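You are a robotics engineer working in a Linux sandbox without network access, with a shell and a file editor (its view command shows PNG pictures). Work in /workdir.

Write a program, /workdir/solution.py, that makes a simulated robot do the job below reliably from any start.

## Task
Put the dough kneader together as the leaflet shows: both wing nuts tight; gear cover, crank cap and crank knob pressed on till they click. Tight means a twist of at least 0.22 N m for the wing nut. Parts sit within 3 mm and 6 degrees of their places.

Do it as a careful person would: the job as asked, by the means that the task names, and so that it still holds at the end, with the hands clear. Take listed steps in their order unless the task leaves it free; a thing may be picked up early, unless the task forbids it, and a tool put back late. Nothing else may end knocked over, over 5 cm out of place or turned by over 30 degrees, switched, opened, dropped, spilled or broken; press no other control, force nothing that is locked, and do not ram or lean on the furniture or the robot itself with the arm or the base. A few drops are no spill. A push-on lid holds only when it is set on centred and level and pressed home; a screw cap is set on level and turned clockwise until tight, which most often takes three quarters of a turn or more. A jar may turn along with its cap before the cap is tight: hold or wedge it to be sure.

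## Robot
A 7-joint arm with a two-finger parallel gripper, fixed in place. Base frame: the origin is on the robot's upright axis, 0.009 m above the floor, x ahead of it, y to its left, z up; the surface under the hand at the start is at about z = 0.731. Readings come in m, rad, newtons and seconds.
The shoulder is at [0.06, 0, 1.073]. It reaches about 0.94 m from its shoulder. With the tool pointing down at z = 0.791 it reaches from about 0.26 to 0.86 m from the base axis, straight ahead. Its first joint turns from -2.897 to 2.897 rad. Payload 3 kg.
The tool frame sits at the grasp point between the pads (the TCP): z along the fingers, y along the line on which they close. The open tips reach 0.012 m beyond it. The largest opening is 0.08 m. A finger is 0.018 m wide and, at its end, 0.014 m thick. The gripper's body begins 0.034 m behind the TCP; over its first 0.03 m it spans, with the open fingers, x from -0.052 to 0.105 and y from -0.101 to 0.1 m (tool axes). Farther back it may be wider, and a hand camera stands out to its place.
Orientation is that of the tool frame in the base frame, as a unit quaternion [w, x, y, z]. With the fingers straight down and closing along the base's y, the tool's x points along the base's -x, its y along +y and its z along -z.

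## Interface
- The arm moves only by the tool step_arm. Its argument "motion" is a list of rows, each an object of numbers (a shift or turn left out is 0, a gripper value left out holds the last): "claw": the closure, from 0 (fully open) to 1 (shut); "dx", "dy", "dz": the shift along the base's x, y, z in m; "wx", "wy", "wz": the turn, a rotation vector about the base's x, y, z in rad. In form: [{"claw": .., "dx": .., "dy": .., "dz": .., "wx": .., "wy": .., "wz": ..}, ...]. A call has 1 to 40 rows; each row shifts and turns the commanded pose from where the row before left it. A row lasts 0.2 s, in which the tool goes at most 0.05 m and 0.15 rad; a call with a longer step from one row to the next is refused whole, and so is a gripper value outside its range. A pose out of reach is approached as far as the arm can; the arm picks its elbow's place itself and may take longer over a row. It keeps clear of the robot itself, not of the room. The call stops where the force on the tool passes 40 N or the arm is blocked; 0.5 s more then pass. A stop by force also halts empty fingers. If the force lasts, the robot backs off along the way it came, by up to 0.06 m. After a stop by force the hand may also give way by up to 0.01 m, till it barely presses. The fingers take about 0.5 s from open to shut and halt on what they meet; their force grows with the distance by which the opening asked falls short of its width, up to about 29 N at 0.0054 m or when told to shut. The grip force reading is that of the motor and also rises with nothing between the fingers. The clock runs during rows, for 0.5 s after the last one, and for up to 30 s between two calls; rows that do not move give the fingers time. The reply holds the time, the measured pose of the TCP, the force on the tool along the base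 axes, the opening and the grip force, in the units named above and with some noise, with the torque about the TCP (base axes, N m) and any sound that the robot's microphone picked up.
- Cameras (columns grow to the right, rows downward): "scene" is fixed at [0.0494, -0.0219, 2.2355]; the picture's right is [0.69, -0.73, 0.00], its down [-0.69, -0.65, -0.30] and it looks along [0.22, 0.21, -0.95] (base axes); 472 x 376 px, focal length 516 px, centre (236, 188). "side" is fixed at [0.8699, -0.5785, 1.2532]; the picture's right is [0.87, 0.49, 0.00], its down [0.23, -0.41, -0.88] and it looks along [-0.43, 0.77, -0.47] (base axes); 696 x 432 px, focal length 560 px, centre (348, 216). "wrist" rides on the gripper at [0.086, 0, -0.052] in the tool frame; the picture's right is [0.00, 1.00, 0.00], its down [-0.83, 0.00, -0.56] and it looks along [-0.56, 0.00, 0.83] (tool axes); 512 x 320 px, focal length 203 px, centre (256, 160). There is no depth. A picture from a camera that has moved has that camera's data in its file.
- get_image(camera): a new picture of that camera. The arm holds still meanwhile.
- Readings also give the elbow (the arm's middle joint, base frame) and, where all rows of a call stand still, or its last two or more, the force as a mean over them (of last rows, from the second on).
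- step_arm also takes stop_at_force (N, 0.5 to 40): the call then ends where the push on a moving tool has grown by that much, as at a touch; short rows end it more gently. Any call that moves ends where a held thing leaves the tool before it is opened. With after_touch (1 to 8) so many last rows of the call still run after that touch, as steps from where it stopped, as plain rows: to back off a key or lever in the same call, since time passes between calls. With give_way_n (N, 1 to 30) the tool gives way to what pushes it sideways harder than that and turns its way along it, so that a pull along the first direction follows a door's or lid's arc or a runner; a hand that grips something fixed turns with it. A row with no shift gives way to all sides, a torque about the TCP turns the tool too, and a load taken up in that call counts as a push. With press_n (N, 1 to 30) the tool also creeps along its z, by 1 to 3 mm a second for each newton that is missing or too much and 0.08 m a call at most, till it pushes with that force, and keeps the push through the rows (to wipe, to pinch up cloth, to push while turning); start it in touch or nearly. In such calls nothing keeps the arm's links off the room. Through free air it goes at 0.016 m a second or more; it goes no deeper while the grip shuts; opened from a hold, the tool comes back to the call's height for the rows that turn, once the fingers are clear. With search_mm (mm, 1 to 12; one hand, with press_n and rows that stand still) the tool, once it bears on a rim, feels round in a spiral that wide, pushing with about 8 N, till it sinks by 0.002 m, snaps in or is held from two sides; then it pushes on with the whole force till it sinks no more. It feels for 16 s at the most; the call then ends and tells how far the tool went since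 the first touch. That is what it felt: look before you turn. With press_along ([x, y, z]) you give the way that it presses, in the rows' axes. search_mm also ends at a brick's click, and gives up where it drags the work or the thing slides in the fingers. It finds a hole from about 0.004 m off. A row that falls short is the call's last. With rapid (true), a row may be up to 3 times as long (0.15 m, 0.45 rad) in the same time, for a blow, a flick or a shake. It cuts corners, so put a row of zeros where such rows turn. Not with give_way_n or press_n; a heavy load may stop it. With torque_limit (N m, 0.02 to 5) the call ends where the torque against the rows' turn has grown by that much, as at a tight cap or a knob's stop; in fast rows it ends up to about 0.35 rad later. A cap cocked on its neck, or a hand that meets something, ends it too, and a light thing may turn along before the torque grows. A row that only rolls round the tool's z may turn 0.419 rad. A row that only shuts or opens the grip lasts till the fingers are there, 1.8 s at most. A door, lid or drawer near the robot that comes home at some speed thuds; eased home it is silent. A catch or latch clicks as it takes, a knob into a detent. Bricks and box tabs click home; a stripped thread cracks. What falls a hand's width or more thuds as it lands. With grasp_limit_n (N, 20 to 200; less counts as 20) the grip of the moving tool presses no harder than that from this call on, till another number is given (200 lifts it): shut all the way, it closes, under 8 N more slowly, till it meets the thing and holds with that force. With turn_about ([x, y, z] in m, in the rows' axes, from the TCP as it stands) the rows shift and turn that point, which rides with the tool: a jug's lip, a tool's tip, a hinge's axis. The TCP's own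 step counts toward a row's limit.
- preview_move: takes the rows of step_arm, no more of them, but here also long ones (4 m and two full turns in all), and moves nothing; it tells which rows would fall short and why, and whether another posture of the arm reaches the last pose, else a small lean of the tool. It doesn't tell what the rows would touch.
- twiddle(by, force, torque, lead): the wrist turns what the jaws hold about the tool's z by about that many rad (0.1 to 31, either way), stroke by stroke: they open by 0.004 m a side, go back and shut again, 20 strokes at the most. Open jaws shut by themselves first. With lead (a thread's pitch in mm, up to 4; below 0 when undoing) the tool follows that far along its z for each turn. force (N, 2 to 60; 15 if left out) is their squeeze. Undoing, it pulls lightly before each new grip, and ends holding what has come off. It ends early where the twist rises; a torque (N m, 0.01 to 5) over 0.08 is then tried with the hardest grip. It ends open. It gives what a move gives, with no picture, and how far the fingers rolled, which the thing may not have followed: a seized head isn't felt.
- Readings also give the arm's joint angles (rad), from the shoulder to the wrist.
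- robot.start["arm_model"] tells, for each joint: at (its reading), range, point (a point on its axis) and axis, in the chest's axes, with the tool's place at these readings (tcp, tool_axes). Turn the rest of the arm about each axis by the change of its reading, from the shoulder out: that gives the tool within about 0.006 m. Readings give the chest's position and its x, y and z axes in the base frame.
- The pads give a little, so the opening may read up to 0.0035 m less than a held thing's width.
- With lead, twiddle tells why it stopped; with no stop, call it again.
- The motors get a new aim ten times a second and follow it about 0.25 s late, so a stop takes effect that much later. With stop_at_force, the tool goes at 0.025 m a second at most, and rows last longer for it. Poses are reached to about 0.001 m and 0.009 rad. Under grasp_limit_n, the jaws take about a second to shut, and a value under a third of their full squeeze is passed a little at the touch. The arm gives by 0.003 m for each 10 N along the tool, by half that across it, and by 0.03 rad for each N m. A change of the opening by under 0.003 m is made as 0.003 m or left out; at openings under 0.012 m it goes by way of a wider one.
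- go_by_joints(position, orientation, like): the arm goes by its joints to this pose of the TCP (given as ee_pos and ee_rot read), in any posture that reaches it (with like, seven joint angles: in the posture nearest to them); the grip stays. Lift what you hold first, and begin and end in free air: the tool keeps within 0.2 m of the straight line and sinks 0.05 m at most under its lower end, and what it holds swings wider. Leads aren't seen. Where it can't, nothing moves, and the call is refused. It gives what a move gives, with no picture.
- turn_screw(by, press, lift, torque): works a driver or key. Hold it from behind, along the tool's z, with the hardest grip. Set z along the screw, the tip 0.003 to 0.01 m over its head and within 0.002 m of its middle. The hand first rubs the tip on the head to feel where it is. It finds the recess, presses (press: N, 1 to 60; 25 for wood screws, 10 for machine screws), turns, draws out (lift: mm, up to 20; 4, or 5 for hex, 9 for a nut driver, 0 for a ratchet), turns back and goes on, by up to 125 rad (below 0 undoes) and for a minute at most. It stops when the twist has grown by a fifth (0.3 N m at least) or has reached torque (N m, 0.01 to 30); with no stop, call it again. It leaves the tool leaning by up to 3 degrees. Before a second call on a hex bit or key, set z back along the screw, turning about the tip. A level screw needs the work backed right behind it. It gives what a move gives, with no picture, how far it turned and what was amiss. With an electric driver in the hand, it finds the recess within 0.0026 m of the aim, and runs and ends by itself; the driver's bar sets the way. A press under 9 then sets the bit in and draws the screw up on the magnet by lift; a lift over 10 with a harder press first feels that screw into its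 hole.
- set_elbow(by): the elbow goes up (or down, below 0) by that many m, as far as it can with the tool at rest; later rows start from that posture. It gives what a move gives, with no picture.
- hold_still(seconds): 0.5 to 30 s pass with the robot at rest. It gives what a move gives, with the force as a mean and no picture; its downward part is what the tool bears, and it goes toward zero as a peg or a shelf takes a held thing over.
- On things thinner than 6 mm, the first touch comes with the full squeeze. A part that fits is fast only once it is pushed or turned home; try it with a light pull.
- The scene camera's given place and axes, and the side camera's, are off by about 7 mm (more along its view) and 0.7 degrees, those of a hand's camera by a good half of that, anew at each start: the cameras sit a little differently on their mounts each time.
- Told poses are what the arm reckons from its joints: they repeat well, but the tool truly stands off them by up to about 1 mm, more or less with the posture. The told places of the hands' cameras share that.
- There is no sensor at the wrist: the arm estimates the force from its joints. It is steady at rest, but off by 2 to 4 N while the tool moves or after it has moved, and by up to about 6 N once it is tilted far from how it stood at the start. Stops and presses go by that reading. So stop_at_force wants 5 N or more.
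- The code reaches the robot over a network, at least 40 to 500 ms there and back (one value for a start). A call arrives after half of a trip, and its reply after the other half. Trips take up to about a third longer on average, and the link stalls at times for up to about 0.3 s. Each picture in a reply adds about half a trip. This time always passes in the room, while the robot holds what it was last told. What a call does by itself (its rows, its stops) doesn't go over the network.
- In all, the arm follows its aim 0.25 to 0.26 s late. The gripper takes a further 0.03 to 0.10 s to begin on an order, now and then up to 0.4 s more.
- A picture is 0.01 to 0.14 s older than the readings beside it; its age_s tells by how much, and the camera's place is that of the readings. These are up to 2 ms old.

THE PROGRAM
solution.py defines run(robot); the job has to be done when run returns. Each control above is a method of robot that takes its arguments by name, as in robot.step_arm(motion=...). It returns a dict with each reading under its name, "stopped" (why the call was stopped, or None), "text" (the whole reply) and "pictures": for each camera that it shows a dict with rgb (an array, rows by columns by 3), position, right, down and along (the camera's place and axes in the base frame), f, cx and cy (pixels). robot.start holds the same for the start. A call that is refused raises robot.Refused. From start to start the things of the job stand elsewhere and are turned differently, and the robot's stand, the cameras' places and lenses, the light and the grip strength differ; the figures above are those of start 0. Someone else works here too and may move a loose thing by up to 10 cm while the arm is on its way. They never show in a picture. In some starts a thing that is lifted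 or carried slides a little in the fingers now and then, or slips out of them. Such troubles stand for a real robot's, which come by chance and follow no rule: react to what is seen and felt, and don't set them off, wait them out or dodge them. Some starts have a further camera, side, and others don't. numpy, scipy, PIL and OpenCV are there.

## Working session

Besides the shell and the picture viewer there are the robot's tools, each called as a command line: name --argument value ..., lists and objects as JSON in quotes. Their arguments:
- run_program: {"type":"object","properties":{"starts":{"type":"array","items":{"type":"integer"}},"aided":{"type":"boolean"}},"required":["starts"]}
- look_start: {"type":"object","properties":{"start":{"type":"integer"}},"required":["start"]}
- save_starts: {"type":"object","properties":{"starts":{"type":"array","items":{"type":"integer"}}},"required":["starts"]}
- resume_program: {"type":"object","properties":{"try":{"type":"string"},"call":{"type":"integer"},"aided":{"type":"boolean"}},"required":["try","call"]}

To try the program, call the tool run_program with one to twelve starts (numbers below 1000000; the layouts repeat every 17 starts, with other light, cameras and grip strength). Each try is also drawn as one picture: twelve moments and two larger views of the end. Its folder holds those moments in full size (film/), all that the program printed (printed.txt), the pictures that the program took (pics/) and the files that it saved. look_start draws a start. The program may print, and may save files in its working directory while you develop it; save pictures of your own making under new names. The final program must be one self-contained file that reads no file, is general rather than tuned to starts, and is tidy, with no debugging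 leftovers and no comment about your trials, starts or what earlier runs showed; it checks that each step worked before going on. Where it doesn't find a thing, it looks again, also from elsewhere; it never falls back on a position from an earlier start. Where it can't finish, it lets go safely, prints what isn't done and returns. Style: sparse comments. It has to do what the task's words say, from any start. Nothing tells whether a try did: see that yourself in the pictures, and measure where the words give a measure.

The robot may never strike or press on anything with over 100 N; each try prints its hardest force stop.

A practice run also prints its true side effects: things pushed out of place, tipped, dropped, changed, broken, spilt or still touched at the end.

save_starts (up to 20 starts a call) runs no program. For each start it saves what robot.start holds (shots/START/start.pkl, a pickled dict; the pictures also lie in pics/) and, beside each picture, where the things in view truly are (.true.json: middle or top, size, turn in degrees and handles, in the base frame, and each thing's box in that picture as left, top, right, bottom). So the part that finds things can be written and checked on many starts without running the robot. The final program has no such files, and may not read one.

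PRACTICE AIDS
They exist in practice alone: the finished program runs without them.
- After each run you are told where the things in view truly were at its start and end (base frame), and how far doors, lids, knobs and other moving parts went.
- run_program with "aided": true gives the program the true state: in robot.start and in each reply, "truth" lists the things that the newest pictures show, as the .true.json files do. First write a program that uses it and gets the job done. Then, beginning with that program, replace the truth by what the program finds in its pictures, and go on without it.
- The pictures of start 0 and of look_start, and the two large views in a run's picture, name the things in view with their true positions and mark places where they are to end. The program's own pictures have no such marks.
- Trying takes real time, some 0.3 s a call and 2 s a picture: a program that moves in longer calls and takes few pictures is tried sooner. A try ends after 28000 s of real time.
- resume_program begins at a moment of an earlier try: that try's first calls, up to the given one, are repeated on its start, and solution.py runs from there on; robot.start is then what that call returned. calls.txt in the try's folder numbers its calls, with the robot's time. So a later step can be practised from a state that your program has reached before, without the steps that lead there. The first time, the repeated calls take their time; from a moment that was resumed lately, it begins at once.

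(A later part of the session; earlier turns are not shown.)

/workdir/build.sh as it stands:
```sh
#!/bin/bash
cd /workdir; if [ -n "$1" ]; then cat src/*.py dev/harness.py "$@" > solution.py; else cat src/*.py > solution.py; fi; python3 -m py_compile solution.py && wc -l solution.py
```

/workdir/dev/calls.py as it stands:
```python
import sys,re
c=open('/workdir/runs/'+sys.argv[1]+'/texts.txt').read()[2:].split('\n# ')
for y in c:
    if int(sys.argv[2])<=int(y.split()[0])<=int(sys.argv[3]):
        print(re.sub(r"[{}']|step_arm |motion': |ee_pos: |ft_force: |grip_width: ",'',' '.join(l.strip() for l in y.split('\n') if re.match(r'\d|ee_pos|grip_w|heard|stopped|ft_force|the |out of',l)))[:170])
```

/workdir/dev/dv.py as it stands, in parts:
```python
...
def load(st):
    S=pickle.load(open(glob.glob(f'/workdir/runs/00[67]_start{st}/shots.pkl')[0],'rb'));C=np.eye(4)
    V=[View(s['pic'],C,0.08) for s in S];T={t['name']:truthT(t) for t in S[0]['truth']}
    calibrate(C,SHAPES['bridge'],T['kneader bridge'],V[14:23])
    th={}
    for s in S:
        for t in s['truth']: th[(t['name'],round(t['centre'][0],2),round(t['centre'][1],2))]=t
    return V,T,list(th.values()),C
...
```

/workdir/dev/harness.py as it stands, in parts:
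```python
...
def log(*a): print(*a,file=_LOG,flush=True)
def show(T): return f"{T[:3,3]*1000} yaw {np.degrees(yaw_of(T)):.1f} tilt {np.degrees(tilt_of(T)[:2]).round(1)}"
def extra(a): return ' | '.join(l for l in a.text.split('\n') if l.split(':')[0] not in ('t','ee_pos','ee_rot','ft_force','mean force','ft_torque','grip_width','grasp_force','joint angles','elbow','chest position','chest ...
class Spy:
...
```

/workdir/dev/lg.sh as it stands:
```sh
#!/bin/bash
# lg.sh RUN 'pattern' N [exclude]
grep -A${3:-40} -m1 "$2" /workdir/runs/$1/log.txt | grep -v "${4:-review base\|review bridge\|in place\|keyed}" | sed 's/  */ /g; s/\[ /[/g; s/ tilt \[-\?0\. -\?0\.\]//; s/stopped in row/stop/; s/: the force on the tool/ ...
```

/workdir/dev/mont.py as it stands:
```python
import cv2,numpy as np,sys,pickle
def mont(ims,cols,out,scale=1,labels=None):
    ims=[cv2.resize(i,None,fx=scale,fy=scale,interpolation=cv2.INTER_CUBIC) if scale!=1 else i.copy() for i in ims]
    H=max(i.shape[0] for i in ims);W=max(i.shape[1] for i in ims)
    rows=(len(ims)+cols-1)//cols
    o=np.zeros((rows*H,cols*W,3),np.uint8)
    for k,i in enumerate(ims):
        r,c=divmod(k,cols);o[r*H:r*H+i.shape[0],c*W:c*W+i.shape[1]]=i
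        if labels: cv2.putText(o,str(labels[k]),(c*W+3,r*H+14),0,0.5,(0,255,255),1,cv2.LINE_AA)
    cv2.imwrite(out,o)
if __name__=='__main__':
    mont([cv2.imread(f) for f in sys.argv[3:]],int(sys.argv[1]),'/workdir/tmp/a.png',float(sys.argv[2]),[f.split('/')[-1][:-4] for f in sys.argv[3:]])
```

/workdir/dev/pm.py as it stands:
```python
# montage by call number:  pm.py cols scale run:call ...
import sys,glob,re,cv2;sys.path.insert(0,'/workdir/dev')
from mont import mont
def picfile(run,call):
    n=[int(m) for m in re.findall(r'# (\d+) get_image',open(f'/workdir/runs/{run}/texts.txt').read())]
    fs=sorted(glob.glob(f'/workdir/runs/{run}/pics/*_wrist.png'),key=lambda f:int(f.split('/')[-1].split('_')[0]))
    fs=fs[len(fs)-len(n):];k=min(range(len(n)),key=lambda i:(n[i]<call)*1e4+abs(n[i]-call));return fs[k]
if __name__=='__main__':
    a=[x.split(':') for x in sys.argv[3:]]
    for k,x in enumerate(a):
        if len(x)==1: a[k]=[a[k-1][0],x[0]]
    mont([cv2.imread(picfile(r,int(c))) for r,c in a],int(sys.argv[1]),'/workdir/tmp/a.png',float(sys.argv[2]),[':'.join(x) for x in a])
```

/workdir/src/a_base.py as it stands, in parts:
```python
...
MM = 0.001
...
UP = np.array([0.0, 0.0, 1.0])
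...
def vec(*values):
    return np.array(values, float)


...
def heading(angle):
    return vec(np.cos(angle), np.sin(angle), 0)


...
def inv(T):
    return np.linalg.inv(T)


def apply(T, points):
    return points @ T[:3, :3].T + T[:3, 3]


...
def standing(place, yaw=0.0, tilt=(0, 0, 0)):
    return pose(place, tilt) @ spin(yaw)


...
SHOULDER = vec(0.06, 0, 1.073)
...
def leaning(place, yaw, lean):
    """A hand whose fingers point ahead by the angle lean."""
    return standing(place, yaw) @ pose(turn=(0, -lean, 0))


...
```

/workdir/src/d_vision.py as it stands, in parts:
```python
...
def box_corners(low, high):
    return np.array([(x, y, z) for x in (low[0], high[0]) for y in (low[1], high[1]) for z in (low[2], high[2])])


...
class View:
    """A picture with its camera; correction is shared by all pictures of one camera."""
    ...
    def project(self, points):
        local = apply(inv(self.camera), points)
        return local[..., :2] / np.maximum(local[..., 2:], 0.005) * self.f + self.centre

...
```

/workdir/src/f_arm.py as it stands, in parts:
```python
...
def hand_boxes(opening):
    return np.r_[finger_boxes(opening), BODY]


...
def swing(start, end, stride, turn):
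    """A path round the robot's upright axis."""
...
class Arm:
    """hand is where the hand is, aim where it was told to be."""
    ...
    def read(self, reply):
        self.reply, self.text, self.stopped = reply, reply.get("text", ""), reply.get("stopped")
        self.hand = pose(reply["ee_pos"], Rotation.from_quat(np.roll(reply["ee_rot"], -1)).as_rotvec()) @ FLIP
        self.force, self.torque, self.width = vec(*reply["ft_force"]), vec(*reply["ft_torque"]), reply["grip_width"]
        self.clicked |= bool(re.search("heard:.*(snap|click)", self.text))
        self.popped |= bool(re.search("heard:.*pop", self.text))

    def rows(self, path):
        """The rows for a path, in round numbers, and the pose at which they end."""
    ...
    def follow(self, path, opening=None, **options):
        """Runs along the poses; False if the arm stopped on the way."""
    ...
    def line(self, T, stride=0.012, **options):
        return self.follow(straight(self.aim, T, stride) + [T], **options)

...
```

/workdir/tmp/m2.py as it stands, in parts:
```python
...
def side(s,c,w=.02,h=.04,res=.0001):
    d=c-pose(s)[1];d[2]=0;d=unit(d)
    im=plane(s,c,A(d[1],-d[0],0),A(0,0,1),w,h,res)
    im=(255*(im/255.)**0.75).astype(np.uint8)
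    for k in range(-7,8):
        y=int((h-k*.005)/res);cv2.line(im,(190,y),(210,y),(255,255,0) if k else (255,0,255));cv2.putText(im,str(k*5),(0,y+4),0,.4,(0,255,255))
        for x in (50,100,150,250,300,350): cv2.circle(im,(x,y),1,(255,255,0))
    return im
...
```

View /workdir/tmp/a.png

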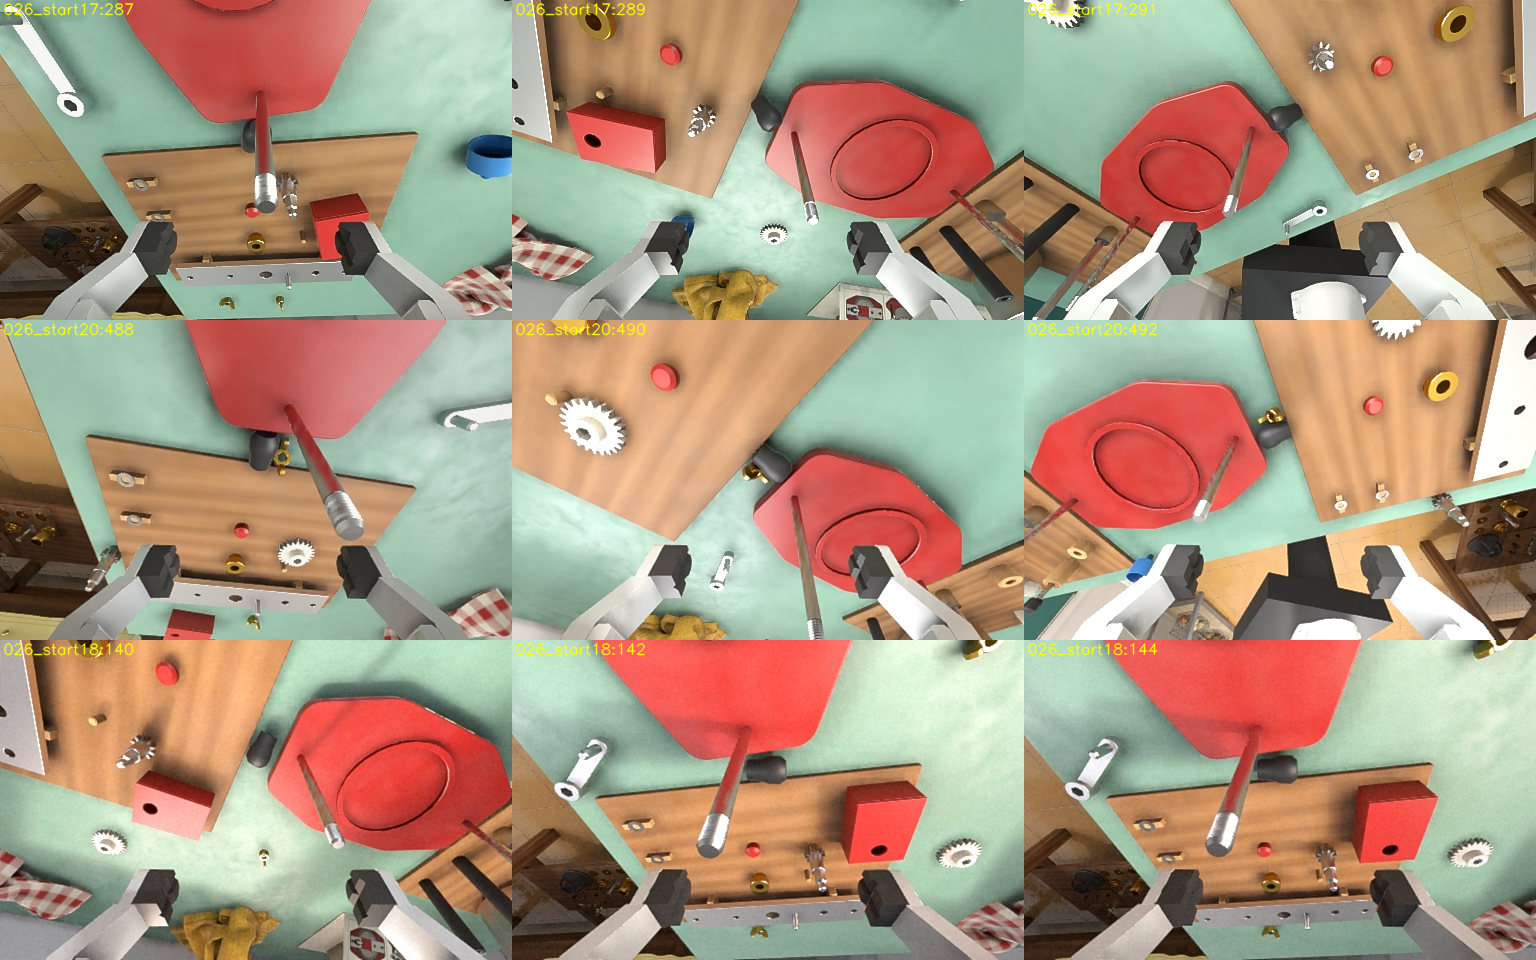

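```bash
cd /workdir && X='track\|in place\|keyed\|SOUND\|closeup'; f(){ sed 's/\[0\.[0-9. ]*\]$//'; }; W=130 dev/lg.sh 026_start23 'STEP 1' 75 "$X"|f; echo; W=130 dev/lg.sh 026_start24 'STEP 1' 50 "$X"|f
```

```text
STEP 1 nut
 grasp nut -1.3 [-0. 0. -14.] yaw 0.0 cost 0.0 roll 1.29 lean 0 w 16 True
 closed 10.0 0.0148 [-0.2 0. 0.8] [-0.12 -0.42 -0.04] yaw 0.4 tilt [-0.2 -0. ]
TROUBLE DROP heard: thud
 searched nut [('[30.32 355.03 7.45] yaw 157.7', '0.98'), ('[52.73 353.44 8.69] yaw 99.7 tilt [0. -0.]', '0.60')]
 rescan nut [21.2 346.76 8.74] yaw -139.7 tilt [-97.6 -51.9] 0.49 
 rescan nut [29.56 337.83 15.64] yaw -167.1 tilt [-114.8 10.4] 0.44 
 searched nut [('[295.76 -96.69 21.41] yaw -1.8 tilt [126.7 -3.9]', '0.76'), ('[22.43 349.45 13.33] yaw -148.5 tilt [-127.4 -26.7]
 rescan nut [295.95 -96.93 20.3 ] yaw -2.3 tilt [126.7 -5.1] 0.93 
 grasp nut 41.5 [6.97 -0. -4.84] yaw -90.0 tilt [0. -111.5] cost 9.2 roll 0.42 lean 15 w 36 False
 closed 5.0 0.0346 [1.1 -3. 2.7] [-0.19 -0.25 0.29] yaw 0.1 tilt [0.2 -0. ]
 spot [-39.89 161.13 8.47] yaw 83.3 tilt [12.3 91.5] 23.73091989699013
 rescan nut [-33.73 161.17 12.46] yaw -92.1 tilt [9.4 125.4] 0.95 
 grasp nut 40.5 [11.36 0.12 -1.81] yaw 90.0 tilt [0. -125.8] cost 9.0 roll 1.38 lean 2 w 36 False
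 closed 5.5 0.0346 [1.1 -2.1 1.4] [0.22 -0.08 0.21] yaw 0.1
 spot [39.03 152.13 8.53] yaw -5.8 tilt [-90.1 11.3] 25.48542660902658
 rescan nut [34.44 166.05 12.37] yaw -178.8 tilt [-126.7 -2.6] 1.00 
 grasp nut 39.5 [11.33 -0.01 -0.94] yaw -90.0 tilt [0. -126.] cost 7.3 roll 3.14 lean 0 w 36 False
 closed 6.4 0.0348 [1.5 -2.2 -0.3] [0. 0.17 0.1 ] yaw 0.3 tilt [0.2 -0.1]
 spot [-27.93 160.69 9.2 ] yaw 85.1 tilt [7.3 92.8] 24.507840589299633
 rescan nut [-20.41 159.74 12.48] yaw 85.1 tilt [14.2 125.6] 0.90 
 grasp nut 39.8 [11.24 0.08 -1.37] yaw -90.0 tilt [0. -126.6] cost 8.4 roll 1.37 lean 1 w 36 False
 closed 5.8 0.0346 [-0.4 -1.5 2.4] [0.28 0.25 -0.18] yaw -0.1 tilt 
 spot [39.14 152.13 9.16] yaw 174.6 tilt [-92.7 10.4] 24.928029386336025
 rescan nut [29.64 142.03 15.59] yaw 92.3 tilt [27.7 87.5] 0.31 
 searched nut [('[33.9 132.53 11.6 ] yaw -162.7 tilt [121. 37.8]', '0.89')]
 rescan nut [34.11 132.13 12.34] yaw -163.0 tilt [121.4 38.8] 1.05 [1.05 0.46 1.05 1.05 1.05 1.05 1.05 1.05 0.43]
 grasp nut 40.2 [11.1 -0.04 -1.09] yaw 90.0 tilt [0. -127.5] cost 8.2 roll 0.30 lean 1 w 36 False
 closed 5.9 0.0346 [0.5 -1.7 2.2] [-0.33 -0.09 0.24] yaw -0.1 tilt [-0.1 0.1]
 spot [27.42 164.09 8.92] yaw -4.9 tilt [-90.6 7. ] 24.940215670379622
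TROUBLE the nut can't be taken as it lies the wrist leant on something, up to 6 N | hardest press of base, trunk or arm so far: 45
 rescan nut [25.12 173.89 12.06] yaw 174.9 tilt [-125.8 10. ] 1.03 
 grasp nut 40.0 [11.29 -0.03 -1.28] yaw -90.0 tilt [0. -126.2] cost 8.1 roll 3.04 lean 1 w 36 False
 closed 6.0 0.0348 [-0.1 -2.1 0.6] [0.06 0.14 -0.17] yaw 0.1 tilt [-0. 0.1]
 spot [-27.94 160.61 9.33] yaw 85.3 tilt [6.4 92.9] 24.50157538987795
 rescan nut [-20.02 160.76 12.37] yaw -94.2 tilt [13. 125.7] 0.92 
 grasp nut 40.1 [11.25 0.09 -1.52] yaw 90.0 tilt [0. -126.5] cost 8.7 roll 1.37 lean 1 w 36 False
 closed 5.7 0.0346 [0.6 -2. 0.7] [0.12 0.16 -0.43] yaw -0.1 tilt [-0.3 -0. ]
 spot [39. 152.13 9.32] yaw -5.8 tilt [-90.1 11.8] 25.373979580114007
 rescan nut [37.58 166.15 12.32] yaw -175.4 tilt [-126.2 -8.4] 1.00 
 grasp nut 40.4 [11.25 0.04 -1.12] yaw -90.0 tilt [0. -126.6] cost 7.9 roll 3.19 lean 1 w 36 False
 closed 6.1 0.0348 [-1. 0.6 1.6] [0.13 0.35 -0.38] yaw -0.0 tilt 
 spot [-27.92 160.78 9.3 ] yaw 84.9 tilt [8.4 92.8] 24.508328494666948
 rescan nut [-20.52 160.85 12.65] yaw 84.9 tilt [14.6 125.6] 0.93 

STEP 1 nut
 grasp nut -1.5 [0. 0. -14.] yaw -0.0 cost 0.0 roll 0.40 lean 0 w 16 True
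 closed 10.0 0.0149 [-0.9 -1.6 -0.2] [0.04 -0.04 0.31] yaw 0.2 tilt [0.2 -0. ]
TROUBLE DROP heard: thud, thud
 searched nut []
 searched nut [('[6.74 346.42 -5.73] yaw 173.0', '0.62'), ('[-16.67 355.73 9.85] yaw 48.1 tilt [0. 0.]', '0.60'), ('[3.58 339.6 11
 rescan nut [7.87 335.83 6.93] yaw -170.7 tilt [-90.2 16.9] 0.59 
 rescan nut [-8.09 348.88 3.87] yaw -84.6 tilt [-33.5 105.3] 0.57 
 rescan nut [7.17 336.24 6.62] yaw -172.4 tilt [-89.6 19.7] 0.60 
 searched nut [('[58.77 341.5 6.43] yaw 27.5', '0.53'), ('[39.2 335.55 15.02] yaw -179.9 tilt [-59.7 45.1]', '0.53')]
 rescan nut [63.63 339.41 12.34] yaw 8.2 tilt [-103.6 -38.7] 0.60 
 rescan nut [63.51 338.52 8.93] yaw 6.2 tilt [-104.8 -35.1] 0.58 
 searched nut [('[98.03 367.75 15.85] yaw 92.3 tilt [10.7 -75.9]', '0.71'), ('[106.83 381.09 14.23] yaw -26.3 tilt [-100.9 41.4]',
 rescan nut [94.81 374.41 3.81] yaw -112.0 tilt [-19.2 -87.5] 0.57 
 rescan nut [126.31 391.6 2.05] yaw 3.8 tilt [-84. -37.] 0.53 
 rescan nut [692.18 -253.2 20.75] yaw 97.1 tilt [15.6 -125.8] 0.32 
TROUBLE the nut is nowhere to be seen out of reach, approached as far as the arm can: row 1
TROUBLE FATAL the nut is nowhere to be seen
TROUBLE x out of reach, approached as far as the arm can: row 1
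== state 1 call 311 pic 114 t 754.0 cpu 247 MB 263 06:08:40
```

```bash
cd /workdir && cat > tmp/hand.py <<'EOF'
def run(robot):
    a=Arm(Spy(robot));side=robot.start['pictures']['side'];cam=vec(*side['position']);out=[]
    p=cam+vec(*side['along'])*.5-UP*.1
    b=np.arctan2(*(cam-p)[1::-1])
    for roll,tilt in ((-np.pi/2,0),(0,0),(np.pi/2,0),(np.pi,0),(np.pi/2,1),(-np.pi/2,2)):
        T=standing(p,b+roll,heading(b+np.pi/2)*-.5) if not tilt else standing(p+UP*.06,b+roll,heading(b)*(1.1 if tilt==1 else -1.1))
        a.follow(swing(a.aim,T,.04,.14)+[T]*3,.04);log(show(inv(T)@a.hand),extra(a),a.reply['joint angles'])
        out.append((a.hand,a.reply['joint angles'],a.reply['elbow'],robot.get_image(camera='side')['pictures']['side']))
    _pk.dump((out,robot.start['arm_model']),open('hand.pkl','wb'))
    for r,lean in ((.6,1.2),(.7,1.2),(.8,1.2),(.9,1.2),(.7,1.0)):
        T=leaning(SHOULDER*(1,1,0)+r*heading(-.3)+UP*.76,-.3+np.pi,-lean)
        o=robot.preview_move(motion=a.rows(swing(a.aim,T,.1,.3))[0]);log(r,lean,{k:v for k,v in o.items() if k!='pictures'})
EOF
./build.sh tmp/hand.py; grep -B1 'leant' runs/026_start23/texts.txt | head -6;  python3 dev/calls.py 026_start23 0 600 | grep -B1 leant | head -8; grep -l leant runs/02[56]*/texts.txt
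```

```text
1936 solution.py
joints allow a turn about the tool's z of: [6.109, -1.745]
the forearm leant on something, up to 25 N
--
joints allow a turn about the tool's z of: [6.109, -1.745]
the forearm leant on something, up to 44 N
--
249 get_image camera: wrist
250 23, rapid: False [0.6772, 0.4444, 0.7959] [-1.4, -1.1, 2.7] 0.0346 the forearm leant on something, up to 25 N
251 18, stop_at_force: 7 [0.678, 0.4482, 0.7959] [-0.8, -0.7, 1.1] 0.0346 the forearm leant on something, up to 44 N stopped in row 5: the arm was blocked (forearm on som
252 3 [0.6773, 0.4486, 0.7962] [-0.7, -0.2, 2.6] 0.0446 the forearm leant on something, up to 15 N
253 6 [0.6602, 0.4351, 0.8213] [-1.9, 0.3, 1.9] 0.0446 the forearm leant on something, up to 15 N
--
283 23, rapid: False [0.6778, 0.4423, 0.7892] [0.1, -1.5, 0.1] 0.0346
284 17, stop_at_force: 7 [0.6741, 0.4487, 0.7997] [-0.5, 0.2, 0.0] 0.0346 the wrist leant on something, up to 46 N stopped in row 7: the arm was blocked (hand on somethin
runs/026_start23/texts.txt
runs/026_start30/texts.txt
```

run_program --starts '[0]' --aided true

```text
start 0: the program ran to its end; ended at 28 s after 17 calls; force stops 0; side effects: none; picture: runs/027_start0/film.png
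truly, at the start (base frame, m): kneader base middle [0.422, 0.288, 0.802], turned -45.0 degrees; kneader bowl middle [0.219, 0.653, 0.784], turned 132.0 degrees; drive shaft middle [0.285, 0.436, 0.804], turned -49.0 degrees; dough blade middle [0.028, 0.505, 0.764], turned 132.0 degrees; pillar sleeve middle [0.384, 0.521, 0.791], turned -49.0 degrees; pillar sleeve middle [0.335, 0.479, 0.791], turned -49.0 degrees; kneader bridge middle [0.677, -0.012, 0.765], turned 41.0 degrees; post washer middle [0.458, 0.044, 0.747], turned -49.0 degrees; post washer middle [0.494, 0.002, 0.747], turned -49.0 degrees; brass bush middle [0.624, 0.035, 0.747], turned -49.0 degrees; large gear middle [0.84, 0.206, 0.74], turned -123.0 degrees; steel pinion middle [0.587, 0.143, 0.767], turned -78.0 degrees; kneader crank middle [0.355, 0.117, 0.744], turned 136.0 degrees; breaker rod middle [0.16, 0.414, 0.779], turned -49.0 degrees; water dripper middle [0.105, 0.458, 0.761], turned 4.0 degrees; wing nut middle [0.498, -0.075, 0.742], turned 22.0 degrees
truly, at the end (base frame, m): kneader base middle [0.422, 0.288, 0.802], turned -45.0 degrees; kneader bowl middle [0.219, 0.653, 0.784], turned 132.0 degrees; drive shaft middle [0.285, 0.436, 0.804], turned -49.0 degrees; dough blade middle [0.028, 0.505, 0.764], turned 132.0 degrees; pillar sleeve middle [0.384, 0.521, 0.791], turned -49.0 degrees; pillar sleeve middle [0.335, 0.479, 0.791], turned -49.0 degrees; kneader bridge middle [0.677, -0.012, 0.765], turned 41.0 degrees; post washer middle [0.458, 0.044, 0.747], turned -49.0 degrees; post washer middle [0.494, 0.002, 0.747], turned -49.0 degrees; large gear middle [0.84, 0.206, 0.74], turned -123.0 degrees; kneader crank middle [0.355, 0.117, 0.744], turned 136.0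 degrees; breaker rod middle [0.16, 0.414, 0.779], turned -49.0 degrees; water dripper middle [0.105, 0.458, 0.761], turned 4.0 degrees; wing nut middle [0.498, -0.075, 0.742], turned 22.0 degrees; wing nut middle [0.708, -0.079, 0.738], turned 49.0 degrees; gear cover middle [0.686, 0.128, 0.754], turned -38.0 degrees
```

```bash
cd /workdir && cut -c1-330 runs/027_start0/log.txt; cat > tmp/v2.py <<'EOF'
exec(open('/workdir/dev/dv.py').read())
out,model=pickle.load(open('/workdir/runs/027_start0/hand.pkl','rb'));ims=[]
for H,q,e,p in out:
    v=View(p,np.eye(4));c=v.project(apply(H,UP*.13));k=1.45
    M=np.array([[k,0,260-k*c[0]],[0,k,290-k*c[1]]]);im=cv2.warpAffine(v.rgb[:,:,::-1].copy(),M,(520,520),flags=cv2.INTER_CUBIC)
    for lo,hi in hand_boxes(.04):
        u=v.project(apply(H,box_corners(lo,hi)))*k+M[:,2]
        for i in range(8):
            for b in (1,2,4):
                if not i&b: cv2.line(im,tuple(u[i].astype(int)),tuple(u[i|b].astype(int)),(255,0,255),1)
    ims.append(im)
mont(ims,3,'/workdir/tmp/a.png',1.0);print(model)
EOF
python3 tmp/v2.py
```

```text
[-0.    0.14  0.49] yaw 0.2 tilt [-0.   0.2]  [0.806, 0.716, -1.061, 2.149, 0.581, 0.351, 2.07]
[-0.54 -0.29  0.3 ] yaw 0.0 tilt [ 0.  -0.1]  [0.656, 0.565, -0.927, 2.178, 0.15, 0.29, 0.81]
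[ 0.06  0.56 -0.15] yaw -0.1 tilt [-0.2  0.1]  [0.358, 0.424, -0.663, 2.164, -0.379, 0.314, -0.379]
[ 0.49 -0.02  0.27] yaw -0.1 tilt [-0.1  0. ]  [0.04, 0.361, -0.349, 2.14, -0.665, 0.375, -1.756]
[-0.23 -0.38 -0.2 ] yaw 0.1 tilt [ 0.  -0.1]  [-1.583, 0.679, 1.269, 2.178, 1.216, 0.312, -2.227]
[-0.21 -0.3  -0.24] yaw -0.1 tilt [ 0.  -0.1]  [0.342, 1.272, -1.058, 0.862, 0.091, 2.065, 2.075]
0.6 1.2 {'stopped': None, 'text': 'would fall short: row 18, 19, 20 (row 18: joint 2, 7 at its end (1 is at the shoulder); short by 0.008 m and 0.192 rad; no clear posture reaches the last pose from here; it does with the tool turned by [0.087, -0.035, 0.244] rad about the base axes)', 'would fall short': 'row 18, 19, 20 (row 18
0.7 1.2 {'stopped': None, 'text': 'would fall short: row 18, 19, 20 (row 18: joint 2, 7 at its end (1 is at the shoulder); short by 0.008 m and 0.157 rad; no clear posture reaches the last pose from here; it does with the tool turned by [0.087, -0.035, 0.244] rad about the base axes)', 'would fall short': 'row 18, 19, 20 (row 18
0.8 1.2 {'stopped': None, 'text': 'would fall short: row 19, 20 (row 19: joint 6 at its end (1 is at the shoulder); short by 0.012 m and 0.244 rad; no clear posture reaches the last pose from here; it does with the tool turned by [0.087, -0.035, 0.244] rad about the base axes)', 'would fall short': 'row 19, 20 (row 19: joint 6 a
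0.9 1.2 {'stopped': None, 'text': 'would fall short: row 20 (row 20: joint 2 at its end (1 is at the shoulder); short by 0.02 m and 0.297 rad; no clear posture reaches the last pose from here)', 'would fall short': 'row 20 (row 20: joint 2 at its end (1 is at the shoulder); short by 0.02 m and 0.297 rad; no clear posture reaches
0.7 1.0 {'stopped': None, 'text': 'would fall short: row 19, 20 (row 19: joint 6 at its end (1 is at the shoulder); short by 0.01 m and 0.209 rad; another posture of the arm reaches the last pose)', 'would fall short': 'row 19, 20 (row 19: joint 6 at its end (1 is at the shoulder); short by 0.01 m and 0.209 rad; another posture 
{'at': [0.52761, -0.21572, 0.00593, 2.36702, 0.00175, 0.99047, 0.53233], 'range': [[-2.86234, 2.86234], [-1.72788, 1.72788], [-2.86234, 2.86234], [0.10472, 3.03687], [-2.86234, 2.86234], [-0.57596, 3.12414], [-3.64774, 2.07694]], 'point': [[0.06, 0.0, 0.0], [0.06, 0.0, 0.0], [0.0015, -0.0341, 0.3087], [0.0709, 0.0069, 0.3263], [0.3865, 0.1931, 0.1848], [0.3865, 0.1931, 0.1848], [0.4623, 0.2378, 0.0778]], 'axis': [[0.0, 0.0, 1.0], [-0.5035, 0.864, 0.0], [-0.185, -0.1078, 0.9768], [-0.5085, 0.8611, -0.0013], [0.7204, 0.4246, -0.5484], [-0.5077, 0.8615, 0.0002], [-0.0001, 0.0001, -1.0]], 'slides': [False, False, False, False, False, False, False], 'tcp': [0.4623, 0.2378, -0.0222], 'tool_axes': [[-1.0, -0.0002, 0.0001], [-0.0002, 1.0, 0.0001], [-0.0001, 0.0001, -1.0]]}
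```

View /workdir/tmp/a.png

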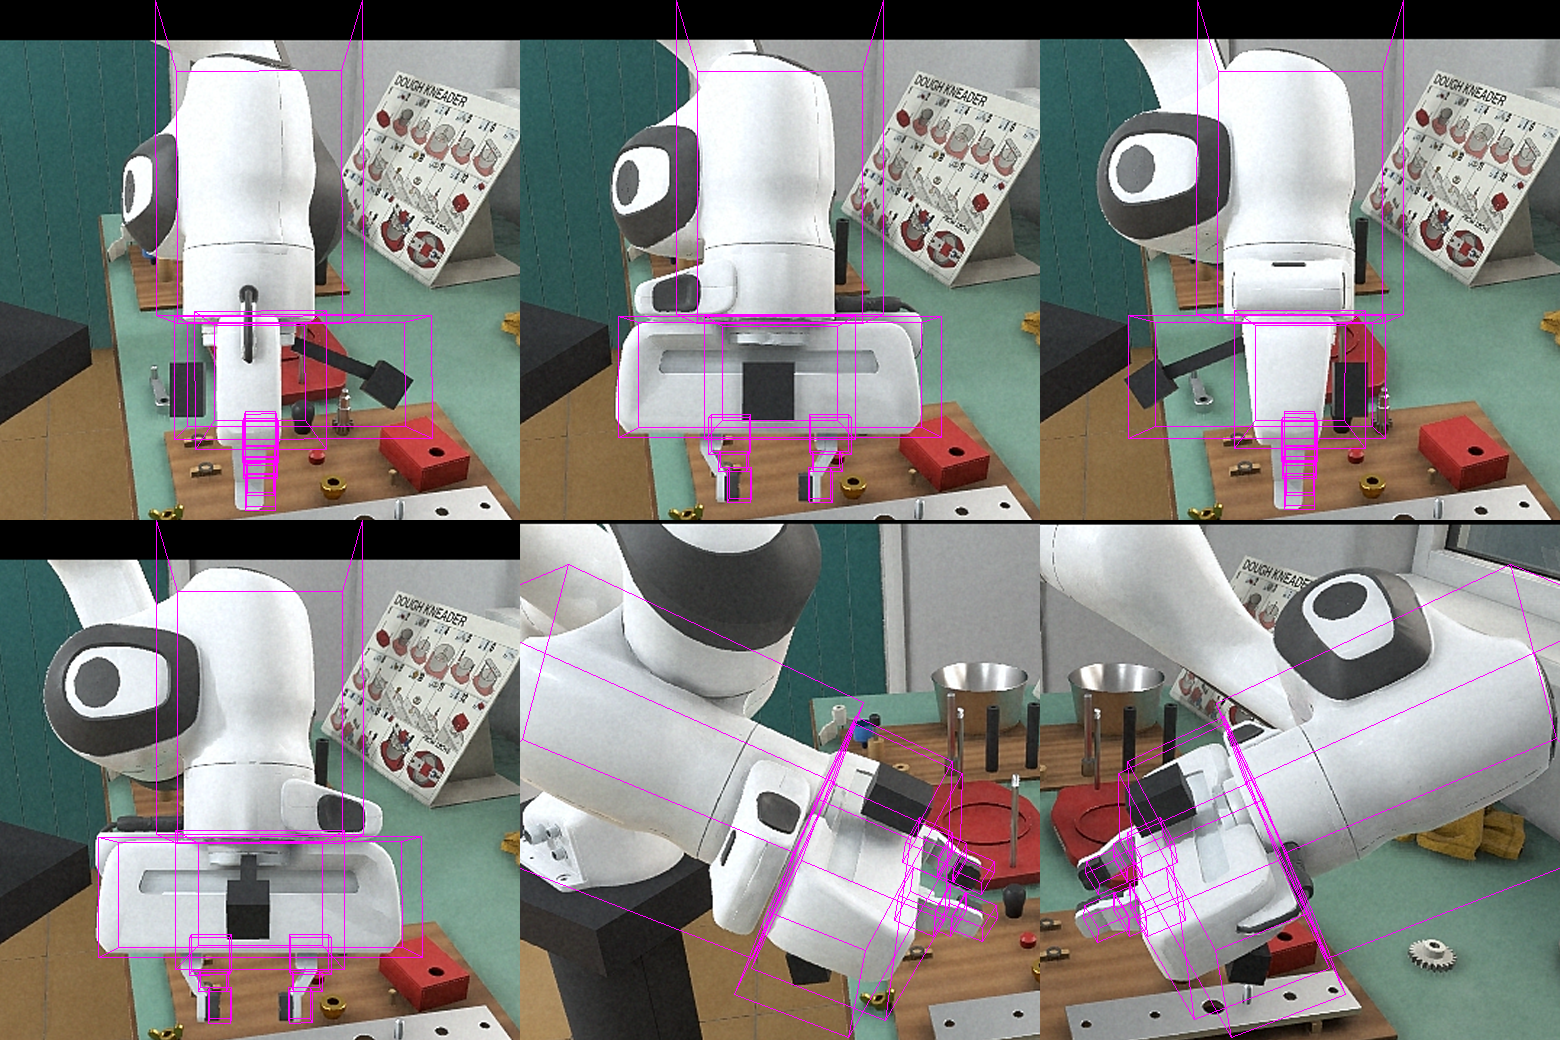

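```bash
cd /workdir && cat > tmp/v3.py <<'EOF'
exec(open('/workdir/dev/dv.py').read())
out,model=pickle.load(open('/workdir/runs/027_start0/hand.pkl','rb'));ims=[]
for i,ax,off in ((0,0,0),(2,0,0),(1,1,.02),(3,1,-.09)):
    H,q,e,p=out[i];v=View(p,np.eye(4));k=3
    a,z=np.meshgrid(np.arange(-125,125,1/k),np.arange(150,-20,-1/k));P=np.zeros(a.shape+(3,));P[...,ax]=a*MM;P[...,2]=z*MM;P[...,1-ax]=off
    im=cv2.remap(v.rgb[:,:,::-1].copy(),(v.project(apply(H,P))+(-8,1.5)).astype(np.float32),None,cv2.INTER_CUBIC)
    o=im.copy()
    for x in range(-120,121,20): cv2.line(o,((x+125)*k,0),((x+125)*k,999),(255,0,255),1);cv2.putText(im,str(x),((x+125)*k-12,10),0,.4,(255,0,0),1)
    for y in range(0,150,20): cv2.line(o,(0,(150-y)*k),(999,(150-y)*k),(255,0,255),1);cv2.putText(im,str(y),(0,(150-y)*k),0,.4,(255,0,0),1)
    ims.append(cv2.addWeighted(im,.65,o,.35,0))
mont(ims,2,'/workdir/tmp/a.png',1.0)
EOF
python3 tmp/v3.py
```

```text
(no output)
```

View /workdir/tmp/a.png

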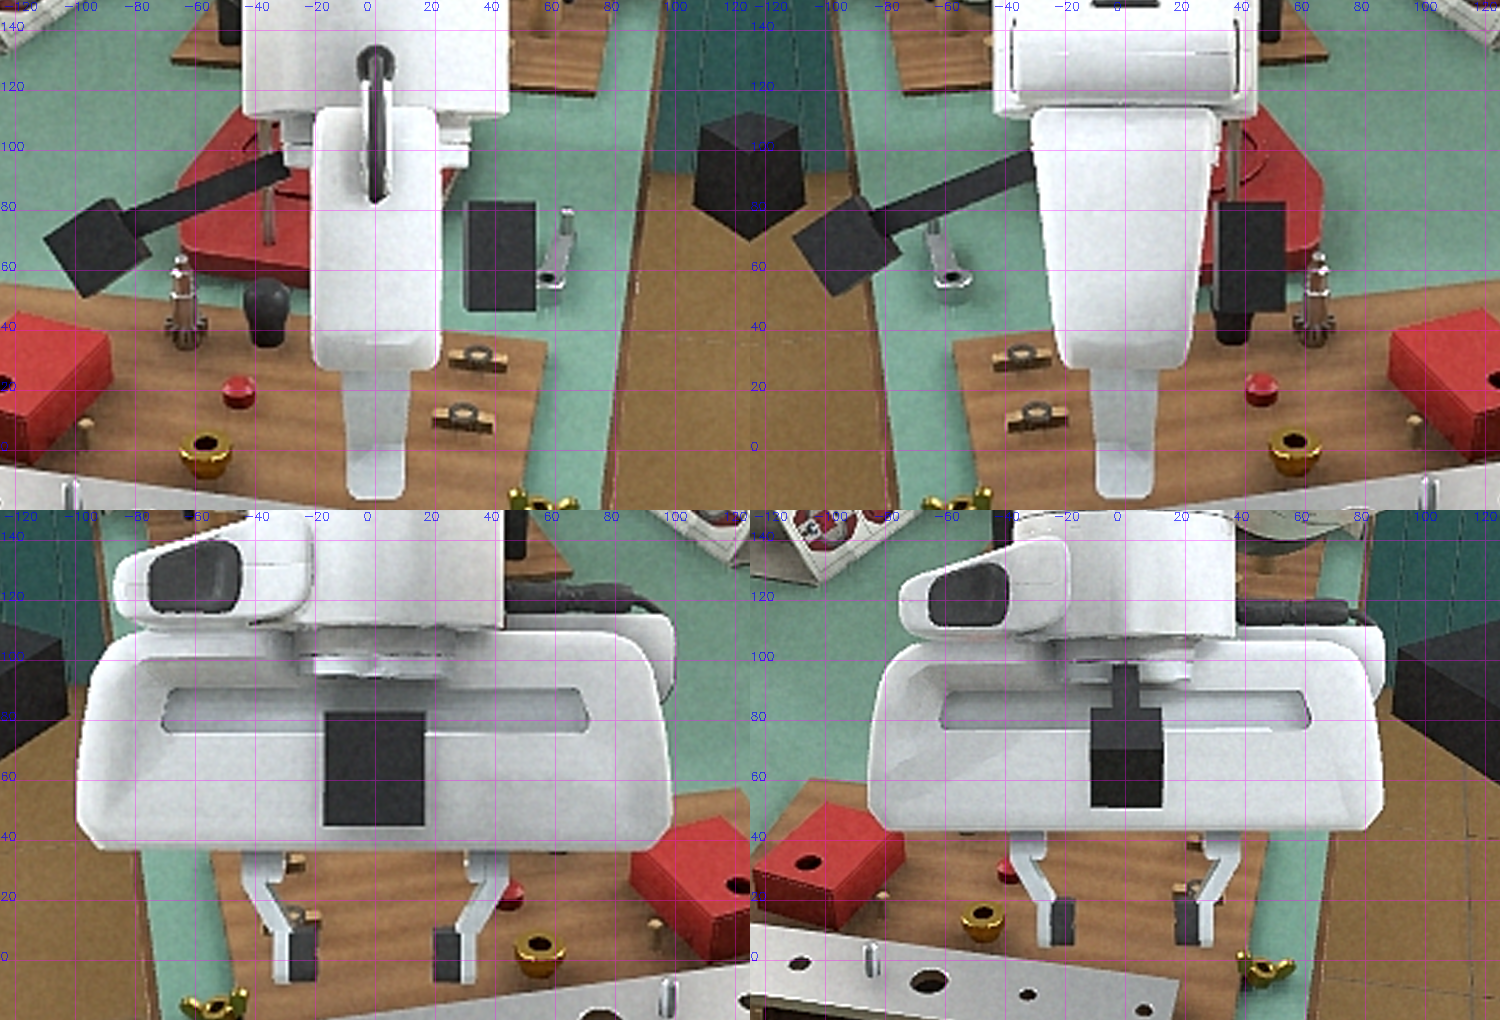

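```bash
cd /workdir && X='track\|in place\|keyed\|SOUND\|closeup'; f(){ sed 's/\[[01]\.[0-9. ]*\]$//; s/^ closed \([^ ]* [^ ]*\).*/ closed \1/'; }; W=125 dev/lg.sh 026_start19 'STEP 1' 62 "$X"|f|tail -n +4; echo; W=125 dev/lg.sh 026_start21 'STEP 3' 36 "$X"|f|tail -n +4; echo;  W=125 dev/lg.sh 026_start26 'STEP 3' 36 "$X"|f|tail -n +4; grep -A12 '^# 250 \|^# 284 ' runs/026_start23/texts.txt | grep 'joint angles'
```

```text
TROUBLE DROP heard: thud
 searched pinion [('[487.92 77.04 12.24] yaw -37.2 tilt [-46.1 -77.4]', '1.00'), ('[212.95 -169.86 6.48] yaw 56.1 tilt [-8.5 
 rescan pinion [487.57 77.97 12.78] yaw -35.5 tilt [-43.8 -78.7] 0.95 
 grasp pinion 31.9 [45.55 0.15 -24.12] yaw 60.0 tilt [0. -75.3] cost 14.5 roll -1.46 lean 15 w 7 False
 closed 5.1 0.0
TROUBLE the fingers missed the part 
 rescan pinion [495.46 81.49 15.4 ] yaw -33.0 tilt [-55.4 -85.5] 0.83 
 grasp pinion 40.1 [27.47 -0.23 11.08] yaw 75.0 tilt [0. -130.9] cost 5.4 roll -1.46 lean 30 w 15 False
TROUBLE the pinion has moved 
 rescan pinion [496.42 83.01 14.74] yaw -5.0 tilt [-48.5 -88.2] 0.98 
 grasp pinion 38.4 [-27.51 0.08 -0.72] yaw -150.0 tilt [0. 100.8] cost 2.1 roll 1.73 lean 5 w 15 False
 closed 10.8 0.014
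 spot [523.01 -8.88 15.09] yaw -79.4 tilt [-95.5 34.5] 5.90141195389576
 rescan pinion [515.38 -5.45 15.91] yaw -115.0 tilt [-92.3 43.1] 0.89 
 grasp pinion 34.3 [-27.59 -0. -0.24] yaw -75.0 tilt [0. 99.8] cost 0.0 roll 0.31 lean 2 w 15 False
 closed 10.0 0.0138
 spot [536.54 -10.15 14.44] yaw 25.3 tilt [-99.1 -17.2] 5.883393825188882
 rescan pinion [536.79 -9.45 15.29] yaw 26.2 tilt [-98.9 -18.7] 0.96 
 grasp pinion 34.4 [-27.57 0. -0.11] yaw -0.0 tilt [0. 100.1] cost 0.0 roll 0.95 lean 0 w 15 False
 closed 10.0 0.0138
TROUBLE the part slipped out of the fingers stop 9: the held thing left the tool; the commanded pose is now the measured one
 searched pinion [('[359.79 -216.88 8.28] yaw 37.7 tilt [-1.2 11.8]', '0.88'), ('[537.73 0.89 -5.4 ] yaw 47.9 tilt [15. -6.6]
 rescan pinion [327.86 -209.72 15.04] yaw 163.4 tilt [-14.1 105.6] 0.34 
 rescan pinion [545.66 -8.75 15.56] yaw -79.5 tilt [-96.8 -30.8] 0.92 
 rescan pinion [545.6 -8.42 15.97] yaw -8.1 tilt [-96.7 -30.9] 0.97 
 grasp pinion 34.3 [-27.47 0. 0.42] yaw -45.0 tilt [0. 101.2] cost 0.0 roll 1.08 lean 1 w 15 False
 closed 10.0 0.014
 spot [537.08 -10. 14.81] yaw 55.5 tilt [-99.3 -19.4] 5.813700913008615
 rescan pinion [537.89 -9.55 15.4 ] yaw 55.7 tilt [-98.9 -20. ] 0.99 

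TROUBLE DROP 
 searched dripper []
 searched dripper [('[89.43 -98.47 44.06] yaw 125.0 tilt [180. 0.]', '0.87')]
 rescan dripper [89.38 -98.45 43.41] yaw 109.2 tilt [180. -0.1] 0.86 
 grasp dripper 84.3 [11.95 0. 20.09] yaw 13.3 tilt [0. -165.1] cost 9.0 roll 0.32 lean 15 w 35 False
 closed 10.0 0.0323
 spot [-554.2 -116.04 38.39] yaw -167.3 tilt [1.1 109.2] 5.464640353369463
 rescan dripper [-558.2 -118.24 15.65] yaw -162.1 tilt [-5. 87.1] 0.85 
 grasp dripper 40.2 [35.99 -0. 3.69] yaw 14.6 tilt [0. -108.7] cost 0.0 roll 0.73 lean 22 w 35 False
 closed 10.0 0.0337
 spot [-553.57 -116.13 9.3 ] yaw -165.6 tilt [0.5 67.6] 3.7146642813713413
 rescan dripper [-545.85 -113.78 16.44] yaw -179.2 tilt [-1.2 88.9] 0.81 
 grasp dripper 40.2 [35.98 0. 3.74] yaw 0.0 tilt [0. -108.8] cost 0.0 roll 0.70 lean 22 w 35 False
 closed 10.0 0.034
 spot [-553.57 -116.09 9.29] yaw 179.5 tilt [0.6 67.5] 3.703267755229018
 rescan dripper [-544.06 -119.98 16.63] yaw 177.9 tilt [3.3 88.9] 0.82 
 grasp dripper 40.2 [35.98 0. 3.72] yaw 0.0 tilt [0. -108.8] cost 0.0 roll 0.65 lean 22 w 35 False
 closed 10.0 0.0337
 spot [-553.61 -116.1 9.38] yaw 179.6 tilt [0.6 67.8] 3.708833889880307

TROUBLE the part slipped out of the fingers stop 9: the held thing left the tool; the commanded pose is now the measured one
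 searched blade [('[-165.82 -163.31 5.41] yaw 74.3 tilt [-3.7 9.1]', '1.07')]
 rescan blade [-165.62 -163.35 5.43] yaw 74.1 tilt [-3.9 9.2] 1.02 
 grasp blade -2.7 [-0. -0. -49.] yaw -105.0 cost 0.0 roll 1.03 lean 10 w 22 True
 closed 10.0 0.0208
TROUBLE DROP 
 searched blade [('[-184.26 -201.99 36.11] yaw -111.5 tilt [-108.5 22.4]', '0.88'), ('[-231.76 201.81 57.5 ] yaw 70.9 tilt [1
 rescan blade [-184.35 -201.83 35.99] yaw -111.8 tilt [-108.3 22.9] 0.85 
 grasp blade 300.0 None False
 drag [65.14 12.27 -2.36] yaw -94.2 tilt [-19.1 109. ] [-41.62 -17.11 0. ] 1.6916231208314592
 rescan blade [-224.68 -213.86 36.04] yaw -112.1 tilt [-108.2 23.4] 0.86 
 grasp blade 300.0 None False
 drag [65.13 12.29 -2.36] yaw -89.4 tilt [-19.3 109. ] [-31.91 -31.73 0. ] 1.808488334030029
 rescan blade [-248.14 -209.21 35.93] yaw -112.4 tilt [-107.9 23.6] 0.87 
 rescan blade [-248.2 -208.89 36.22] yaw -112.4 tilt [-107.8 23.7] 0.86 
 grasp blade 300.0 None False
 drag [65.13 12.27 -2.39] yaw -87.8 tilt [-19.2 109.2] [-17.34 -41.53 0. ] 2.4879881695310746
 rescan blade [-255.32 -202.96 35.93] yaw -111.7 tilt [-108.1 22.7] 0.88 
 rescan blade [-255.33 -202.74 36.23] yaw -112.0 tilt [-108.4 23.2] 0.85 
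 grasp blade 300.0 None False
 drag [65.13 12.26 -2.39] yaw -87.9 tilt [-19.1 109.2] [-17.34 -41.53 0. ] 3.433101308182836
 rescan blade [-261.46 -198.68 36.08] yaw -108.4 tilt [-109.1 16.3] 0.86 
joint angles: [0.522, 0.939, -0.005, 1.555, -1.124, -0.012, -2.016]
joint angles: [0.456, 0.923, 0.103, 1.571, -1.073, 0.075, -2.126]
```

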